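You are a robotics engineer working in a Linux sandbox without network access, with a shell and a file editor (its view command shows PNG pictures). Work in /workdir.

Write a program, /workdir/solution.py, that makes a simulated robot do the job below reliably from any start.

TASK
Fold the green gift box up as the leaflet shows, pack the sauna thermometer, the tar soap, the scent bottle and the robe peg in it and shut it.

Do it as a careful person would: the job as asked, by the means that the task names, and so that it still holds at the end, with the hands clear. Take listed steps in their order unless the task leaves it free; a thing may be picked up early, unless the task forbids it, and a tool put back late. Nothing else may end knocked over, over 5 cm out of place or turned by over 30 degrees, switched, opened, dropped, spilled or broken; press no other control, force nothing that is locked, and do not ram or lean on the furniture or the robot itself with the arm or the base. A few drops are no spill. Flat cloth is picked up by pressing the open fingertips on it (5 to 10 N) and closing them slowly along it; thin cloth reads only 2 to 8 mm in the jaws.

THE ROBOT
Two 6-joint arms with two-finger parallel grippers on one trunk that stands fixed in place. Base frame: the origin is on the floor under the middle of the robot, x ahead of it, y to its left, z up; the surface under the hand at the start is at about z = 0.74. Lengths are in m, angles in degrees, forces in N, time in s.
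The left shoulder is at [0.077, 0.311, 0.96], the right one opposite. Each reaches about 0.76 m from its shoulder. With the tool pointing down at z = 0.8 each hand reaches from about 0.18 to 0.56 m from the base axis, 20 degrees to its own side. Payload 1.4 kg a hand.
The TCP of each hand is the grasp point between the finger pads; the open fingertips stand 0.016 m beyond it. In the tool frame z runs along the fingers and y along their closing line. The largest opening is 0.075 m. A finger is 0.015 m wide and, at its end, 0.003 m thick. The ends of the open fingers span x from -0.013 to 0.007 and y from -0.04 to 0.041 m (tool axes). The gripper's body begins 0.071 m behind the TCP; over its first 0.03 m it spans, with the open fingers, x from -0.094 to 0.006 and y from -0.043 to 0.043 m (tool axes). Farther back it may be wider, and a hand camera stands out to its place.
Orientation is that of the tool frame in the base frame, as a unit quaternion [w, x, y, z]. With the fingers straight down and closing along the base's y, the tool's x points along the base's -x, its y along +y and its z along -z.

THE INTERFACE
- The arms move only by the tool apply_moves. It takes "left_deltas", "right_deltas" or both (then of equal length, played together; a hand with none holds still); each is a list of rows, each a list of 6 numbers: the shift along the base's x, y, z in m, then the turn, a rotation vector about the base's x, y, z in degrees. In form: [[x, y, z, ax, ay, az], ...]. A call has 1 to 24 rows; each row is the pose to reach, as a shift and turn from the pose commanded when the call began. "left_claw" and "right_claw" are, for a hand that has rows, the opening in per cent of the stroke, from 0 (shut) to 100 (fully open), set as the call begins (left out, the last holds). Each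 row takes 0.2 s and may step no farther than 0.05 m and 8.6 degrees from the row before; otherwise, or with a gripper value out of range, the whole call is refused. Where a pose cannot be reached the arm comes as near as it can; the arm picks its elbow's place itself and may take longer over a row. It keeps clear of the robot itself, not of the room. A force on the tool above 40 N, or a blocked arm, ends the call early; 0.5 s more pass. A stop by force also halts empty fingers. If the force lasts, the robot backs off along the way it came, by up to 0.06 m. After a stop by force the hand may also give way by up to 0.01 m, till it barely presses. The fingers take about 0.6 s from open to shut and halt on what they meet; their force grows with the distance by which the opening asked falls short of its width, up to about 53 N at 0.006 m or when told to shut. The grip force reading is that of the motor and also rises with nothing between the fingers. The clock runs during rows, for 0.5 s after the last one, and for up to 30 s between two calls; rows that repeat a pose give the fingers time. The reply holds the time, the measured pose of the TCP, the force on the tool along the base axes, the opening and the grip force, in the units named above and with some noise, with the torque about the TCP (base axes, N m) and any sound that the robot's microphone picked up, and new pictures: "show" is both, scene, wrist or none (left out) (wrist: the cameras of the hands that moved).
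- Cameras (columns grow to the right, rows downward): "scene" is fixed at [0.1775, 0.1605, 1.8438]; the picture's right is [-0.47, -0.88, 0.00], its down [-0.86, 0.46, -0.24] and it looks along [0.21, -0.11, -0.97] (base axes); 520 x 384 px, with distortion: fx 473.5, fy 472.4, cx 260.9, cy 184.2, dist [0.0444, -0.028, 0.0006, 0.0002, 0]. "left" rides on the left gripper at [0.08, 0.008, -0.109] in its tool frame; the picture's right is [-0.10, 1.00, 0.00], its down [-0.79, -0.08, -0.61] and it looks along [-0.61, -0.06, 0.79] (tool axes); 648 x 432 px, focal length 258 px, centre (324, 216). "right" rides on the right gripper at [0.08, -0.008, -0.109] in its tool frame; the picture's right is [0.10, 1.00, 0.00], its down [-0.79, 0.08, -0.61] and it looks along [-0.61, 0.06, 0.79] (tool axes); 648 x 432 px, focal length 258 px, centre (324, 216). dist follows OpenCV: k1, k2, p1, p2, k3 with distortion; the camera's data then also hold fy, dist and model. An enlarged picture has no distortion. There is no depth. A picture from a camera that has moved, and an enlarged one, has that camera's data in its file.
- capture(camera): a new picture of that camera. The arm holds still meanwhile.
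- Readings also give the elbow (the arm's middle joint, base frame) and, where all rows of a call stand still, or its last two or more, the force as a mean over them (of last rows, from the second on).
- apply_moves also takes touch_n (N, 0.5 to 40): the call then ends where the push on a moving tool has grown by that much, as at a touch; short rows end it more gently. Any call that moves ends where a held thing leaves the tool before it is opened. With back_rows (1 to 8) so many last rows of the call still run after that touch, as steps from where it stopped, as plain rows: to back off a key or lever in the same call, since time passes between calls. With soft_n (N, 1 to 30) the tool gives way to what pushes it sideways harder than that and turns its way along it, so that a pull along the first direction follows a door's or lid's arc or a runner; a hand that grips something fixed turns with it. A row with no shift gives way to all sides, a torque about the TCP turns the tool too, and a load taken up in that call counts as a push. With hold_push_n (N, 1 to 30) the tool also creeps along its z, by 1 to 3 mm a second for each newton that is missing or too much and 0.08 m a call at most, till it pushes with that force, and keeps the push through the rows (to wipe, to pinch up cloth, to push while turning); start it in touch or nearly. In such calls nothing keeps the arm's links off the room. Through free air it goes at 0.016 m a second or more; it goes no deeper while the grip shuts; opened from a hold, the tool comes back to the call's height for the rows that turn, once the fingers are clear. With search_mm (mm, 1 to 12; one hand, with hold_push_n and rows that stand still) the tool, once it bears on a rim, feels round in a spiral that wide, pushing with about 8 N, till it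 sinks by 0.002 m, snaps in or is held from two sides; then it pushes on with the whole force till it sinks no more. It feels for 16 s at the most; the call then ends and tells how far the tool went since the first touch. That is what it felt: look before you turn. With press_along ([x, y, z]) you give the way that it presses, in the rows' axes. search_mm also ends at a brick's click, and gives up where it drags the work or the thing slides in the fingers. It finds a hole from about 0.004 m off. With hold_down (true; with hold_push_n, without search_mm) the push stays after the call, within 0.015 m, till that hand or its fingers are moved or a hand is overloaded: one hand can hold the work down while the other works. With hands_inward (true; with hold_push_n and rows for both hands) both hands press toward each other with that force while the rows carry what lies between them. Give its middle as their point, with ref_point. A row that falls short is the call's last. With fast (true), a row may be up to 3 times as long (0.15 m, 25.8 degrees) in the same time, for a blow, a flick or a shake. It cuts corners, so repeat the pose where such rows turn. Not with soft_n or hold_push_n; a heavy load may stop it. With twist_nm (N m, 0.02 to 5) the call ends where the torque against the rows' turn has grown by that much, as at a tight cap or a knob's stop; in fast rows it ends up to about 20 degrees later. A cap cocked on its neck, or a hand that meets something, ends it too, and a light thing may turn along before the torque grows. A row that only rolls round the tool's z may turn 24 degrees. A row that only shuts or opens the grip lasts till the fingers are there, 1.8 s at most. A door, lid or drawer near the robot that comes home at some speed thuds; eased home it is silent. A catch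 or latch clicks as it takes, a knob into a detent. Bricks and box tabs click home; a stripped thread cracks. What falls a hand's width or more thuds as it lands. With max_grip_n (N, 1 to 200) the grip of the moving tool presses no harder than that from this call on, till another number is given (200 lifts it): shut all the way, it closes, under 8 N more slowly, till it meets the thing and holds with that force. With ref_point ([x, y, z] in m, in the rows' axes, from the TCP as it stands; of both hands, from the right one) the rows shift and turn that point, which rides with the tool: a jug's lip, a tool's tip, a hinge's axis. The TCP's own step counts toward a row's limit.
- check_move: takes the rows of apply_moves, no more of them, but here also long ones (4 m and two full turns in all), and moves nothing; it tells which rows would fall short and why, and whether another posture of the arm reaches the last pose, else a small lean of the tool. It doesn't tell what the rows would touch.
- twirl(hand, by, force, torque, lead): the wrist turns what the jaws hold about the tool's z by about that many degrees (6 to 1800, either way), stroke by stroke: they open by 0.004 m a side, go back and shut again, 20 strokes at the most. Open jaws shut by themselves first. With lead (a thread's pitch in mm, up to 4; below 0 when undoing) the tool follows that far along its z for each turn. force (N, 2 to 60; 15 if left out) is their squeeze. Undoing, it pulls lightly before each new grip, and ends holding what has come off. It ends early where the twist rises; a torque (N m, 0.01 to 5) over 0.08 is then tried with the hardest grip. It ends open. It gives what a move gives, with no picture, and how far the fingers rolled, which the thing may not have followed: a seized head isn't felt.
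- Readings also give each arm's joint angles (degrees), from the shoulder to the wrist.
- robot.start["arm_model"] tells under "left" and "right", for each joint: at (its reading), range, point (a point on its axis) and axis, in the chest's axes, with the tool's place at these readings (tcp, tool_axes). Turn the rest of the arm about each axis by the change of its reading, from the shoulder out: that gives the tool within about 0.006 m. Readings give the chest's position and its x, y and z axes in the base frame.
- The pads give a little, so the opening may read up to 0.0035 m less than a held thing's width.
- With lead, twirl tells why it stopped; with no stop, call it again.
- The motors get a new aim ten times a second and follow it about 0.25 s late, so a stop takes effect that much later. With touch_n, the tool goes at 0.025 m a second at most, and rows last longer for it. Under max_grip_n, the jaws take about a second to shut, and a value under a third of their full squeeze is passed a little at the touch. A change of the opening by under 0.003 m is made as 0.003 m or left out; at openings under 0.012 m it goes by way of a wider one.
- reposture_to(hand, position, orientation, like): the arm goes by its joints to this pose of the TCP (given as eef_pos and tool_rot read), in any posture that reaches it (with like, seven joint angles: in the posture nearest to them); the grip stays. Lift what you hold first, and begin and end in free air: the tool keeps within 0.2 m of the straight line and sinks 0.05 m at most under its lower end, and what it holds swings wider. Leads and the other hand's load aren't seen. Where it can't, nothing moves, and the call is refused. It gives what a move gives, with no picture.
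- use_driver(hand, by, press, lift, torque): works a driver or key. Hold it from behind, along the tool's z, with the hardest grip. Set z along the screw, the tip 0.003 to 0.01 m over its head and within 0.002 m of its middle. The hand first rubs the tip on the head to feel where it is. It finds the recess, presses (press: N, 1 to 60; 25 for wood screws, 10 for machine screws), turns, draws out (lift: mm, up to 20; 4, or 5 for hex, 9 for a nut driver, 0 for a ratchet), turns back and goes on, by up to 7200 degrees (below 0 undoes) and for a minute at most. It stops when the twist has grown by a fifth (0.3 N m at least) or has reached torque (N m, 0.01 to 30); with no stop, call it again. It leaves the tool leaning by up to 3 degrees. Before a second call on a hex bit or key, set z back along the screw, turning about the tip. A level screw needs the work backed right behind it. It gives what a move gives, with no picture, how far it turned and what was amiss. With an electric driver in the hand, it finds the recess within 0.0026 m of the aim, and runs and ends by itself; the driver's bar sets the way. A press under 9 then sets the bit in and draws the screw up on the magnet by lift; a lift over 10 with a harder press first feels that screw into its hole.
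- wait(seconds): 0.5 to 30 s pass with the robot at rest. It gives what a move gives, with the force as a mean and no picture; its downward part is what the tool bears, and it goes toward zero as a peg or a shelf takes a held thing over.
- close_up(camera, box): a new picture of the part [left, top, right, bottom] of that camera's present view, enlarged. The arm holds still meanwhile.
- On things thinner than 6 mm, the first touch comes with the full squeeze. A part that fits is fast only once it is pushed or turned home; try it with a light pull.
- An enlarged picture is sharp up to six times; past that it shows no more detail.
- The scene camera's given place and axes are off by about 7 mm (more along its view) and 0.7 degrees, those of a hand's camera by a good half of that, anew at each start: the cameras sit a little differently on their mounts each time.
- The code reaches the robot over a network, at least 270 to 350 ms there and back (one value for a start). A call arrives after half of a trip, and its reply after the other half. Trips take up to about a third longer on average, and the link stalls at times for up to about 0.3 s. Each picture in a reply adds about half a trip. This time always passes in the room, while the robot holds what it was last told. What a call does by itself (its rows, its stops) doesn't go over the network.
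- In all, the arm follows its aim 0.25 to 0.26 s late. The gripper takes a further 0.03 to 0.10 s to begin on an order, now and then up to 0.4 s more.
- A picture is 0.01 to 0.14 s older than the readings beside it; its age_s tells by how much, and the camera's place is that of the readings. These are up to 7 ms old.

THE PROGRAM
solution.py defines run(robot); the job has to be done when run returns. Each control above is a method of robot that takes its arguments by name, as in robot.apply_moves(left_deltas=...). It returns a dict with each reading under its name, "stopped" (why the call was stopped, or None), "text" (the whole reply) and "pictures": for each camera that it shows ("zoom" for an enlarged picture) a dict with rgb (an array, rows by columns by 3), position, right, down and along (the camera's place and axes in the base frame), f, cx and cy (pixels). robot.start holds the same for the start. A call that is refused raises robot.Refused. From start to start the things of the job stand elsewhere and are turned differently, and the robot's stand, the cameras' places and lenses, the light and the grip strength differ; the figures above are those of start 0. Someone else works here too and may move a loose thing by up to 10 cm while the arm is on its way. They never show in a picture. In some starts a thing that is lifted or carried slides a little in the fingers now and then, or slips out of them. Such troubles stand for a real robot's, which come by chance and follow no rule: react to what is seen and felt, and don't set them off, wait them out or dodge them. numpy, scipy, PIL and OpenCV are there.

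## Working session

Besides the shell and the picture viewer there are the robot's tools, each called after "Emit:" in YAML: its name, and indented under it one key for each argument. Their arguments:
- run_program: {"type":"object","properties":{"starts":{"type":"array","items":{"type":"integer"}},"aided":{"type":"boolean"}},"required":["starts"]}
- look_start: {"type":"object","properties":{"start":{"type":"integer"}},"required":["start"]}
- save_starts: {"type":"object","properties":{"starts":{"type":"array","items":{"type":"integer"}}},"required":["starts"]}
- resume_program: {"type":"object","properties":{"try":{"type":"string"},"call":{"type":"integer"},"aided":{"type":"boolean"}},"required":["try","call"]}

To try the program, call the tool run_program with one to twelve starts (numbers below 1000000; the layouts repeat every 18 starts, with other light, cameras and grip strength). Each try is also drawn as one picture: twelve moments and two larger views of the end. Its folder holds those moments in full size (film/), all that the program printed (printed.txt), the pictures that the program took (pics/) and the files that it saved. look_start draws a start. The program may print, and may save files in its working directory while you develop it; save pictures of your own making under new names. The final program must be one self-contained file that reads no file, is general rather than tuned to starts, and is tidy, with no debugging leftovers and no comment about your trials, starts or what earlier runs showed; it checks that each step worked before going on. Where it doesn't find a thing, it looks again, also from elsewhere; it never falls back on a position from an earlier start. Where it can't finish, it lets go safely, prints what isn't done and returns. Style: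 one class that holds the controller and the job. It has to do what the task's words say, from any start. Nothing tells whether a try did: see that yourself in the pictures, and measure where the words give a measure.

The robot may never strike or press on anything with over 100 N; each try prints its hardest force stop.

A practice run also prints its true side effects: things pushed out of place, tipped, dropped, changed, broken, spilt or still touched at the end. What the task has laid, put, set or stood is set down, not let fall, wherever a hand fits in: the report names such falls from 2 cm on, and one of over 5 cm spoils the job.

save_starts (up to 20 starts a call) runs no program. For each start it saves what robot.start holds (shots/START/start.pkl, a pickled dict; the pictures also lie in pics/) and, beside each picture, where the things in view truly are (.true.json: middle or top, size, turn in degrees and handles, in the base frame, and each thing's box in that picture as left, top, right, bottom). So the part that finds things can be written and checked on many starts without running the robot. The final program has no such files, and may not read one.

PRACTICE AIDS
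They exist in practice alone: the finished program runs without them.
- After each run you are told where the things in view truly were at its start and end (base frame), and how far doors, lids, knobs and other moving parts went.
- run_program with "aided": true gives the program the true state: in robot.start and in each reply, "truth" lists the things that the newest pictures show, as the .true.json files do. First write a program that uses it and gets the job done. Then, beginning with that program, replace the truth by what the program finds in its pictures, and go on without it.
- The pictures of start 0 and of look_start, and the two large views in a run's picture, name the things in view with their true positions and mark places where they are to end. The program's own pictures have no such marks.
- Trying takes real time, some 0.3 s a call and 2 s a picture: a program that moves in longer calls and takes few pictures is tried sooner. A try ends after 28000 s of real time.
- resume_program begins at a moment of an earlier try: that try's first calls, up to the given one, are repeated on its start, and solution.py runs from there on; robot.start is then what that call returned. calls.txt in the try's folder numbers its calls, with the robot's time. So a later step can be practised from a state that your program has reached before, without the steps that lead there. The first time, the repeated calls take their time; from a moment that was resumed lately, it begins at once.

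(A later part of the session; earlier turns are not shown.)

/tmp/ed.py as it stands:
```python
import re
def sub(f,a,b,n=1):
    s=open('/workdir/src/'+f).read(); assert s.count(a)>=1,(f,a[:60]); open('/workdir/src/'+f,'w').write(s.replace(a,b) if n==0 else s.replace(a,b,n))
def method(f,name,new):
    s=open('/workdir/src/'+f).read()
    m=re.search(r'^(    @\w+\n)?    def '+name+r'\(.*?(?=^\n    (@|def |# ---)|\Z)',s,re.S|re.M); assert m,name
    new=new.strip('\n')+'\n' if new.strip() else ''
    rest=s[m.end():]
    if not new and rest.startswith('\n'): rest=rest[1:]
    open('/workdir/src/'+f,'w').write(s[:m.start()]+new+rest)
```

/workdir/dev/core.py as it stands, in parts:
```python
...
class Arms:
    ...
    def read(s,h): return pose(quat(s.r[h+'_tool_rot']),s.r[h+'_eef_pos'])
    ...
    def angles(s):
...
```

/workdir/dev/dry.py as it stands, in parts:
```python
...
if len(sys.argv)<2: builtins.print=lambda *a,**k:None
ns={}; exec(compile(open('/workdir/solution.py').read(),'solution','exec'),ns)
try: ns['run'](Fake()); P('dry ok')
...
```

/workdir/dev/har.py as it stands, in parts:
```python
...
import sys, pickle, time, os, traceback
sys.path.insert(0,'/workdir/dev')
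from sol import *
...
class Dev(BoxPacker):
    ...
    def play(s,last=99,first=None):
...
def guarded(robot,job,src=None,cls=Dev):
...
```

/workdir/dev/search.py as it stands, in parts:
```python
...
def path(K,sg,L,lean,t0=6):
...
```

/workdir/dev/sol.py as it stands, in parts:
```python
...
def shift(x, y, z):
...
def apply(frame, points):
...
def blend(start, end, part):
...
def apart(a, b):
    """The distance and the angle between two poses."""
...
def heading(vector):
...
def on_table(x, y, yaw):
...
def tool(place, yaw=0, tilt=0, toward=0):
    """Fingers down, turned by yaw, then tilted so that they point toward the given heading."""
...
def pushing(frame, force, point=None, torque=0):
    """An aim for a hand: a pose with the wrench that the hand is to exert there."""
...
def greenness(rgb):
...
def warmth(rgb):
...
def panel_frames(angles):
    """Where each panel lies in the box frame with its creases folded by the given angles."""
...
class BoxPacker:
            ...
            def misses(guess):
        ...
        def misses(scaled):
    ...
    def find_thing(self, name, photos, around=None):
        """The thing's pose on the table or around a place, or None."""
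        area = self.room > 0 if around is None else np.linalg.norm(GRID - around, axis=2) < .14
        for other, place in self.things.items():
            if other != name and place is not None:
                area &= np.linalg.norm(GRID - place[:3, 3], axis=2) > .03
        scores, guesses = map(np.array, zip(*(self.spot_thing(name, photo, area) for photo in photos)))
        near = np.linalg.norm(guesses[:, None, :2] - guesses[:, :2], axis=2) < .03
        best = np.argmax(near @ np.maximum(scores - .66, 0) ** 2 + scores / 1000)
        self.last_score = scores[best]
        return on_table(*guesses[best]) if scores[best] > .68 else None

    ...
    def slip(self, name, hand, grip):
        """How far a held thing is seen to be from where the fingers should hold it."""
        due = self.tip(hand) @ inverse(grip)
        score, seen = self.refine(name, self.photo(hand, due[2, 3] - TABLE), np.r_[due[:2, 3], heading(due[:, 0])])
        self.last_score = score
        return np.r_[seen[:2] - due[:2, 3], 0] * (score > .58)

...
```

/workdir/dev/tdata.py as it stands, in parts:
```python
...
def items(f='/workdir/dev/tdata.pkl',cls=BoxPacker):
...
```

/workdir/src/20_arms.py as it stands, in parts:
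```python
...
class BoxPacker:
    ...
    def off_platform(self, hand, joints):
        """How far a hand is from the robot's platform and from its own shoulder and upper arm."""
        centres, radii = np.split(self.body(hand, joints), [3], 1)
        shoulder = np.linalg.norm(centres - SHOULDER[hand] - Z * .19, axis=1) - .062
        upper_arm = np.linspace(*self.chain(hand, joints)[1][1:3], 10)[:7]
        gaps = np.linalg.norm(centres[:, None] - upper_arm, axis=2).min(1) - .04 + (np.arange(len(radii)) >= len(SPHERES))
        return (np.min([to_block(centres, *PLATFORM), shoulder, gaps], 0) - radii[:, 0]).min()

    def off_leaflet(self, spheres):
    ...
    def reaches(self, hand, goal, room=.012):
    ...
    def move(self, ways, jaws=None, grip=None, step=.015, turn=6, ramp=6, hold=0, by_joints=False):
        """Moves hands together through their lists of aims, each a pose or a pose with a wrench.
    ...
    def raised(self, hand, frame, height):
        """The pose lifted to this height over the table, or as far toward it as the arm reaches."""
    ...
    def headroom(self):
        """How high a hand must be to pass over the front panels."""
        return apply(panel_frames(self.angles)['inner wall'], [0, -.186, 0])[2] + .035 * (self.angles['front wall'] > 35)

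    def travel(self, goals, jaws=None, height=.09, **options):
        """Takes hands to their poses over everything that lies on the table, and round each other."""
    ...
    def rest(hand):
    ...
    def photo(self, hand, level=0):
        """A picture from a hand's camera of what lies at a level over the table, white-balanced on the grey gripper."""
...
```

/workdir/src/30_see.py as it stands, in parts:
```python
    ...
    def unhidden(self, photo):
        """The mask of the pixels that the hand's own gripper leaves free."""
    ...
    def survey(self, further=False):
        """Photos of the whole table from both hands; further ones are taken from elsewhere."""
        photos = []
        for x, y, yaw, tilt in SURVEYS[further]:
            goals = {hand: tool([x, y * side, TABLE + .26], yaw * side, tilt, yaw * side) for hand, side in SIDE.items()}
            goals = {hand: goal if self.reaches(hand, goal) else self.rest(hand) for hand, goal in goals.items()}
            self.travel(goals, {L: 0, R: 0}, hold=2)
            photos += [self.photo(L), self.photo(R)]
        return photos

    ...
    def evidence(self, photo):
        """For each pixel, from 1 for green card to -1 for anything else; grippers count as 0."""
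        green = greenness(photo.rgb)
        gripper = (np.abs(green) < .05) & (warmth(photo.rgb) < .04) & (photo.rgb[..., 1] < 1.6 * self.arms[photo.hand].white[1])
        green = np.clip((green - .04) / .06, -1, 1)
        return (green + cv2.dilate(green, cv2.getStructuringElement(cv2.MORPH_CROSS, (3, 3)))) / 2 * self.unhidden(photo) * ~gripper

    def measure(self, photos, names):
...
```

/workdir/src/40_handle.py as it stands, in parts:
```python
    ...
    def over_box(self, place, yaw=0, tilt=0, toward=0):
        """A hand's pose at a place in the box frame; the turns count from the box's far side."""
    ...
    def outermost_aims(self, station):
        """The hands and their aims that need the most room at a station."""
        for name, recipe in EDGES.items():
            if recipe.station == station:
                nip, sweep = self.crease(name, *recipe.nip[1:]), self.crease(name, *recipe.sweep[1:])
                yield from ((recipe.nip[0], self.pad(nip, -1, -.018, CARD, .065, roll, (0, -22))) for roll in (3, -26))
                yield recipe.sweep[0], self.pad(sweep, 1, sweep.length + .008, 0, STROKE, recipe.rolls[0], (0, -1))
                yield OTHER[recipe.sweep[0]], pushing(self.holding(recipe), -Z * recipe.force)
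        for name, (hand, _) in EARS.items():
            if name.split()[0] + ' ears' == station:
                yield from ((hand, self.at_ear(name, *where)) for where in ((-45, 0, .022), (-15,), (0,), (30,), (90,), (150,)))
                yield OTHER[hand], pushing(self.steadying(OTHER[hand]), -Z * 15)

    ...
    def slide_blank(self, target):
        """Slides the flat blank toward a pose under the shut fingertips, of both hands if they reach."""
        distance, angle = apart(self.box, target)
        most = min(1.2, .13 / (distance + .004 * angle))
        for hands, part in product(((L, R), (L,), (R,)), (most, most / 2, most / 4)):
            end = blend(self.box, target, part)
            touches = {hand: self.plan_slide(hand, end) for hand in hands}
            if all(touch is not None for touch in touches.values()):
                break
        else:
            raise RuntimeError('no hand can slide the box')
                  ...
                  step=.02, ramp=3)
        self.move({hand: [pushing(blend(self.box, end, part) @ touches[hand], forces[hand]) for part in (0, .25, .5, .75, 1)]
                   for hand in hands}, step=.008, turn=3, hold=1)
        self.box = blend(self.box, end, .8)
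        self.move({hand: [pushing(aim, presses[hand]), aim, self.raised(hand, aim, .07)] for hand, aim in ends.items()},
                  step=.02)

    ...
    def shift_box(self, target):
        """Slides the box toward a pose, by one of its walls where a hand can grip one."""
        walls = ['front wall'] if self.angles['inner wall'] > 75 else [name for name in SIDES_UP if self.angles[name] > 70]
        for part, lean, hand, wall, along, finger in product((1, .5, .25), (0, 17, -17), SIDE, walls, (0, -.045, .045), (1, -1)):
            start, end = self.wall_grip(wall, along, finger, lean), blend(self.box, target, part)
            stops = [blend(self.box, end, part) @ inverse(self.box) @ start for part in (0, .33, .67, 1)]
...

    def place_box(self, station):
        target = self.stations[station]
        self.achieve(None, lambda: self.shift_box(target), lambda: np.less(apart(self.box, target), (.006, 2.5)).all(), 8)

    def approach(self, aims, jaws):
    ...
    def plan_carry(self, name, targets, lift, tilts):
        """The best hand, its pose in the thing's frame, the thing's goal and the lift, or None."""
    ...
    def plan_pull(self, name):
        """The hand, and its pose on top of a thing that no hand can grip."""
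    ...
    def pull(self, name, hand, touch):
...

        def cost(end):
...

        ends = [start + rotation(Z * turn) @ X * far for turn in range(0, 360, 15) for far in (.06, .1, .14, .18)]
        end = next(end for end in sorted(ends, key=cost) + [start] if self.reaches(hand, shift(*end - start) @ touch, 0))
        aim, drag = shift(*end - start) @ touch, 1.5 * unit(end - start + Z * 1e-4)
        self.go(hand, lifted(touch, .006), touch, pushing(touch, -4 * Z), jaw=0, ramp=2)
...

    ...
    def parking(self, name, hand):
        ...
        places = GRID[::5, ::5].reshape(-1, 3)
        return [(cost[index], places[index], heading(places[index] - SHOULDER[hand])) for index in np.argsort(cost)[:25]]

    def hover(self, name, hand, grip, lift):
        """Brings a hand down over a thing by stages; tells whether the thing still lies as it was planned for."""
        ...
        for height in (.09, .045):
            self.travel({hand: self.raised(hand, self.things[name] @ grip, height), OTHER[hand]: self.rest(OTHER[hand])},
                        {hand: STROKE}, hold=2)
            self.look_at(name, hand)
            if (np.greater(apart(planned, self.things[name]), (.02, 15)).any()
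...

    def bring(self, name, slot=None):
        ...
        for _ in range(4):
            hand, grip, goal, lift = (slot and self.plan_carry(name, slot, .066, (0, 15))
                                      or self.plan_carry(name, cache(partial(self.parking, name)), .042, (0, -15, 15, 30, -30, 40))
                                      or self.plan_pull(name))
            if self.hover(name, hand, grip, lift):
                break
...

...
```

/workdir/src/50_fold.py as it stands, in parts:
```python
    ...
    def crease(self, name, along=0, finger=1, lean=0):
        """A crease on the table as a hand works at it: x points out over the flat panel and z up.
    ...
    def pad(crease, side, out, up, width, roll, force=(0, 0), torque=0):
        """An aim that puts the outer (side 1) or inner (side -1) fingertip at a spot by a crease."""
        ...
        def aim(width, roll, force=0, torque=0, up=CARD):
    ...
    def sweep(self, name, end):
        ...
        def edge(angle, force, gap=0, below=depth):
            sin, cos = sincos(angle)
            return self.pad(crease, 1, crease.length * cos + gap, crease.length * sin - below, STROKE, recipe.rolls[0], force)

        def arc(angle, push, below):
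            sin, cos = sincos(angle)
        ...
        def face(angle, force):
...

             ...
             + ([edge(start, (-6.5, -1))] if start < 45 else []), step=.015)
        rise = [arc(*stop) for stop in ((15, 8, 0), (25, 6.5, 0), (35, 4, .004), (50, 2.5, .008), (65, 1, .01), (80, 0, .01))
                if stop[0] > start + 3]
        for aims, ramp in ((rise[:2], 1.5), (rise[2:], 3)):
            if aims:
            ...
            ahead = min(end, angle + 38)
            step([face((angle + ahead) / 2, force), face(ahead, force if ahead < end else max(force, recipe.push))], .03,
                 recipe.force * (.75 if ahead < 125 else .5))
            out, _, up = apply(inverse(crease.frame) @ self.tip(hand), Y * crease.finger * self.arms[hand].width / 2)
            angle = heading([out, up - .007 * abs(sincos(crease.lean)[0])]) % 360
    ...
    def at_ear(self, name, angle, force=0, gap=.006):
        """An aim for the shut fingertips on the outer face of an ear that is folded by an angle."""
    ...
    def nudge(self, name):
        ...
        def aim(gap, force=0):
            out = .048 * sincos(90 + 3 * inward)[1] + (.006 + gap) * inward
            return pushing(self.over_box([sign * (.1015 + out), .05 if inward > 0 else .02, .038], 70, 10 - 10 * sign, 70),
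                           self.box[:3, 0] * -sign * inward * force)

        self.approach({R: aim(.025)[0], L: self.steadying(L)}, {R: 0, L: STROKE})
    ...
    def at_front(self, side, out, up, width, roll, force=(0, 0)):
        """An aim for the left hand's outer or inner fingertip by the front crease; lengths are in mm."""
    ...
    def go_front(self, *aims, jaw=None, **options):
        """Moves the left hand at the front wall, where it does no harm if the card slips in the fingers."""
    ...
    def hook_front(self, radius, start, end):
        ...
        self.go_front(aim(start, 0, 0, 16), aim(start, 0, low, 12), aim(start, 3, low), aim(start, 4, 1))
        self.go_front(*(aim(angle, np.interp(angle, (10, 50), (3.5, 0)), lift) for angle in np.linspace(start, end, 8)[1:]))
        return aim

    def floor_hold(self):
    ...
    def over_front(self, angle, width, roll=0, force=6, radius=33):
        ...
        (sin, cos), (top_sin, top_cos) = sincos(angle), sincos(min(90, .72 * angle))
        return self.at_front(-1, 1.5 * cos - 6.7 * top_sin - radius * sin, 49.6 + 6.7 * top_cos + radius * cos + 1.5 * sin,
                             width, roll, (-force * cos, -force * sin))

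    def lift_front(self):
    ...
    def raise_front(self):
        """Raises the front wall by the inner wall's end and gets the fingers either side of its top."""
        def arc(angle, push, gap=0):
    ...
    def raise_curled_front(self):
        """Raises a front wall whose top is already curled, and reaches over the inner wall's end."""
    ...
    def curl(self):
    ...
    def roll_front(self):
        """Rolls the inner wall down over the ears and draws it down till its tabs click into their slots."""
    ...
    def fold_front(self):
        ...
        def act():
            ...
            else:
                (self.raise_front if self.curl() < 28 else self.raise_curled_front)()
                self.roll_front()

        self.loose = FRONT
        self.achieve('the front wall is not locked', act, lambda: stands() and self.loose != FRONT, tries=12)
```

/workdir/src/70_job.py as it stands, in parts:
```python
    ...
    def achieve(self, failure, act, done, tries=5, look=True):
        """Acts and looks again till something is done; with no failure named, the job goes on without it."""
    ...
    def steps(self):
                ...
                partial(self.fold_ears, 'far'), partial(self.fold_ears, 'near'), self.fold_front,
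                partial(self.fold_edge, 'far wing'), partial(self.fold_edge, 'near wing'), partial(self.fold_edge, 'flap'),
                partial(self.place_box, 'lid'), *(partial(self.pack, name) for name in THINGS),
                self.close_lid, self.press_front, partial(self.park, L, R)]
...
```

```bash
cd /workdir && cp -r src bak/src_1945 && cat > /tmp/t.py <<'EOF'
import sys; sys.path.insert(0,'/workdir/dev')
from ed import *
f='20_arms.py'
sub(f,"""        gaps = np.linalg.norm(centres[:, None] - upper_arm, axis=2).min(1) - .04 + (np.arange(len(radii)) >= len(SPHERES))
""","""        gaps = np.linalg.norm(centres[:, None] - upper_arm, axis=2).min(1) - .04
        gaps[len(SPHERES):] = np.inf
""")
sub(f,"""        return apply(panel_frames(self.angles)['inner wall'], [0, -.186, 0])[2] + .035 * (self.angles['front wall'] > 35)
""","""        end = apply(panel_frames(self.angles)['inner wall'], [0, -.186, 0])
        return end[2] + .035 * (self.angles['front wall'] > 35)
""")
f='30_see.py'
sub(f,"""            goals = {hand: tool([x, y * side, TABLE + .26], yaw * side, tilt, yaw * side) for hand, side in SIDE.items()}
""","""            goals = {hand: tool([x, y * side, TABLE + .26], yaw * side, tilt, yaw * side)
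                     for hand, side in SIDE.items()}
""")
sub(f,"""        green = greenness(photo.rgb)
        gripper = (np.abs(green) < .05) & (warmth(photo.rgb) < .04) & (photo.rgb[..., 1] < 1.6 * self.arms[photo.hand].white[1])
        green = np.clip((green - .04) / .06, -1, 1)
        return (green + cv2.dilate(green, cv2.getStructuringElement(cv2.MORPH_CROSS, (3, 3)))) / 2 * self.unhidden(photo) * ~gripper
""","""        green, dark = greenness(photo.rgb), photo.rgb[..., 1] < 1.6 * self.arms[photo.hand].white[1]
        gripper = (np.abs(green) < .05) & (warmth(photo.rgb) < .04) & dark
        green = np.clip((green - .04) / .06, -1, 1)
        grown = cv2.dilate(green, cv2.getStructuringElement(cv2.MORPH_CROSS, (3, 3)))
        return (green + grown) / 2 * self.unhidden(photo) * ~gripper
""")
f='40_handle.py'
sub(f,"""                yield from ((hand, self.at_ear(name, *where)) for where in ((-45, 0, .022), (-15,), (0,), (30,), (90,), (150,)))
""","""                yield hand, self.at_ear(name, -45, gap=.022)
                yield from ((hand, self.at_ear(name, angle)) for angle in (-15, 0, 30, 90, 150))
""")
sub(f,"""        self.move({hand: [pushing(blend(self.box, end, part) @ touches[hand], forces[hand]) for part in (0, .25, .5, .75, 1)]
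                   for hand in hands}, step=.008, turn=3, hold=1)
""","""        stops = [blend(self.box, end, part) for part in (0, .25, .5, .75, 1)]
        self.move({hand: [pushing(stop @ touches[hand], forces[hand]) for stop in stops] for hand in hands},
                  step=.008, turn=3, hold=1)
""")
sub(f,"""        walls = ['front wall'] if self.angles['inner wall'] > 75 else [name for name in SIDES_UP if self.angles[name] > 70]
        for part, lean, hand, wall, along, finger in product((1, .5, .25), (0, 17, -17), SIDE, walls, (0, -.045, .045), (1, -1)):
""","""        sides = [name for name in SIDES_UP if self.angles[name] > 70]
        walls = ['front wall'] if self.angles['inner wall'] > 75 else sides
        for part, lean, hand, wall, along, finger in product((1, .5, .25), (0, 17, -17), SIDE, walls,
                                                             (0, -.045, .045), (1, -1)):
""")
sub(f,"""        self.achieve(None, lambda: self.shift_box(target), lambda: np.less(apart(self.box, target), (.006, 2.5)).all(), 8)
""","""        self.achieve(None, partial(self.shift_box, target),
                     lambda: np.less(apart(self.box, target), (.006, 2.5)).all(), tries=8)
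""")
sub(f,"""        end = next(end for end in sorted(ends, key=cost) + [start] if self.reaches(hand, shift(*end - start) @ touch, 0))
""","""        ends = sorted(ends, key=cost)
        end = next((end for end in ends if self.reaches(hand, shift(*end - start) @ touch, 0)), start)
""")
sub(f,"""        return [(cost[index], places[index], heading(places[index] - SHOULDER[hand])) for index in np.argsort(cost)[:25]]
""","""        return [(cost[index], places[index], heading(places[index] - SHOULDER[hand]))
                for index in np.argsort(cost)[:25]]
""")
sub(f,"""            self.travel({hand: self.raised(hand, self.things[name] @ grip, height), OTHER[hand]: self.rest(OTHER[hand])},
                        {hand: STROKE}, hold=2)
""","""            over = self.raised(hand, self.things[name] @ grip, height)
            self.travel({hand: over, OTHER[hand]: self.rest(OTHER[hand])}, {hand: STROKE}, hold=2)
""")
sub(f,"""            hand, grip, goal, lift = (slot and self.plan_carry(name, slot, .066, (0, 15))
                                      or self.plan_carry(name, cache(partial(self.parking, name)), .042, (0, -15, 15, 30, -30, 40))
                                      or self.plan_pull(name))
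""","""            spots = cache(partial(self.parking, name))
            hand, grip, goal, lift = (slot and self.plan_carry(name, slot, .066, (0, 15))
                                      or self.plan_carry(name, spots, .042, (0, -15, 15, 30, -30, 40))
                                      or self.plan_pull(name))
""")
f='50_fold.py'
sub(f,"""            return self.pad(crease, 1, crease.length * cos + gap, crease.length * sin - below, STROKE, recipe.rolls[0], force)
""","""            return self.pad(crease, 1, crease.length * cos + gap, crease.length * sin - below, STROKE,
                            recipe.rolls[0], force)
""")
sub(f,"""        rise = [arc(*stop) for stop in ((15, 8, 0), (25, 6.5, 0), (35, 4, .004), (50, 2.5, .008), (65, 1, .01), (80, 0, .01))
                if stop[0] > start + 3]
""","""        stops = (15, 8, 0), (25, 6.5, 0), (35, 4, .004), (50, 2.5, .008), (65, 1, .01), (80, 0, .01)
        rise = [arc(*stop) for stop in stops if stop[0] > start + 3]
""")
sub(f,"""            step([face((angle + ahead) / 2, force), face(ahead, force if ahead < end else max(force, recipe.push))], .03,
                 recipe.force * (.75 if ahead < 125 else .5))
""","""            step([face((angle + ahead) / 2, force), face(ahead, force if ahead < end else max(force, recipe.push))],
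                 jaw=.03, force=recipe.force * (.75 if ahead < 125 else .5))
""")
sub(f,"""            return pushing(self.over_box([sign * (.1015 + out), .05 if inward > 0 else .02, .038], 70, 10 - 10 * sign, 70),
                           self.box[:3, 0] * -sign * inward * force)
""","""            spot = [sign * (.1015 + out), .05 if inward > 0 else .02, .038]
            return pushing(self.over_box(spot, 70, 10 - 10 * sign, 70), self.box[:3, 0] * -sign * inward * force)
""")
sub(f,"""        self.go_front(*(aim(angle, np.interp(angle, (10, 50), (3.5, 0)), lift) for angle in np.linspace(start, end, 8)[1:]))
""","""        self.go_front(*(aim(angle, np.interp(angle, (10, 50), (3.5, 0)), lift)
                        for angle in np.linspace(start, end, 8)[1:]))
""")
sub(f,"""        return self.at_front(-1, 1.5 * cos - 6.7 * top_sin - radius * sin, 49.6 + 6.7 * top_cos + radius * cos + 1.5 * sin,
                             width, roll, (-force * cos, -force * sin))
""","""        out, up = 1.5 * cos - 6.7 * top_sin - radius * sin, 49.6 + 6.7 * top_cos + radius * cos + 1.5 * sin
        return self.at_front(-1, out, up, width, roll, (-force * cos, -force * sin))
""")
sub(f,"""            else:
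                (self.raise_front if self.curl() < 28 else self.raise_curled_front)()
                self.roll_front()
""","""            elif self.curl() < 28:
                self.raise_front()
                self.roll_front()
            else:
                self.raise_curled_front()
                self.roll_front()
""")
f='70_job.py'
sub(f,"""                partial(self.fold_edge, 'far wing'), partial(self.fold_edge, 'near wing'), partial(self.fold_edge, 'flap'),
""","""                *(partial(self.fold_edge, name) for name in ('far wing', 'near wing', 'flap')),
""")
EOF
python3 /tmp/t.py; awk 'length>120{print FILENAME":"FNR": "length}' src/*.py; grep -n "last_errors\|last_score" src/*.py dev/*.py | cut -c1-150
```

```text
src/30_see.py:272:        self.last_errors = np.abs(misses(best.x)[41:]).reshape(-1, 6).max(1)
src/30_see.py:273:        return (self.last_errors < 10).sum()
src/35_things.py:79:        self.last_score = scores[best]
src/40_handle.py:207:        self.last_score = score
dev/har.py:86:        r=super().calibrate(photos,most); e=np.sort(s.last_errors); s.log('cal',len(e),r,e[[len(e)//2,-2,-1]].round(1))
dev/har.py:106:        s.log('thing',name[-6:],len(photos),f'{s.last_score:.2f}',e); return F
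dev/har.py:108:        v=super().slip(name,hand,grip); s.log('slip',round(s.last_score,2),(v@s.box[:3,:3]*1000).round(1)); return v
dev/sol.py:971:        self.last_errors = np.abs(misses(best.x)[41:]).reshape(-1, 6).max(1)
dev/sol.py:972:        return (self.last_errors < 10).sum()
dev/sol.py:1136:        self.last_score = scores[best]
dev/sol.py:1351:        self.last_score = score
dev/sol_old.py:910:        self.last_errors = np.abs(misses(best.x)[41:]).reshape(-1, 6).max(1)
dev/sol_old.py:911:        return (self.last_errors < 10).sum()
dev/sol_old.py:1040:        self.last_score = scores[best]
```

```bash
cd /workdir && cat > /tmp/t.py <<'EOF'
import sys; sys.path.insert(0,'/workdir/dev')
from ed import *
sub('30_see.py',"""        self.last_errors = np.abs(misses(best.x)[41:]).reshape(-1, 6).max(1)
        return (self.last_errors < 10).sum()
""","""        errors = np.abs(misses(best.x)[41:]).reshape(-1, 6).max(1)
        return (errors < 10).sum()
""")
sub('35_things.py',"""        self.last_score = scores[best]
""","")
sub('40_handle.py',"""        self.last_score = score
""","")
EOF
python3 /tmp/t.py
cat > dev/mk.py <<'EOF'
"""mk.py [final]: joins src/*.py into dev/sol.py (with logging hooks; and solution.py without them if final)"""
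import glob,sys
s=''.join(open(f).read() for f in sorted(glob.glob('/workdir/src/*.py')))
if len(sys.argv)>1: open('/workdir/solution.py','w').write(s)
for a,b in (("        return (errors < 10).sum()","self.last_errors = errors; "),
            ("        return on_table(*guesses[best]) if","self.last_score = scores[best]; "),
            ("        return np.r_[seen[:2] - due[:2, 3], 0]","self.last_score = score; ")):
    assert a in s,a
    s=s.replace(a,a[:8]+b+a[8:])
open('/workdir/dev/sol.py','w').write(s)
EOF
python3 dev/mk.py && python3 -c "import sys; sys.path.insert(0,'dev'); import sol" && cat > solution.py <<'EOF'
import sys; sys.path.insert(0,'/workdir/dev')
from har import *
def run(robot): guarded(robot, lambda b:b.play())
EOF
python3 -m pyflakes dev/sol.py 2>&1 | head; for s in 252 253 255 262 263 265 267 268 269 266; do echo -n "$s:$((s%18)) "; done
```

```text
python3.13: No module named pyflakes
252:0 253:1 255:3 262:10 263:11 265:13 267:15 268:16 269:17 266:14 
```

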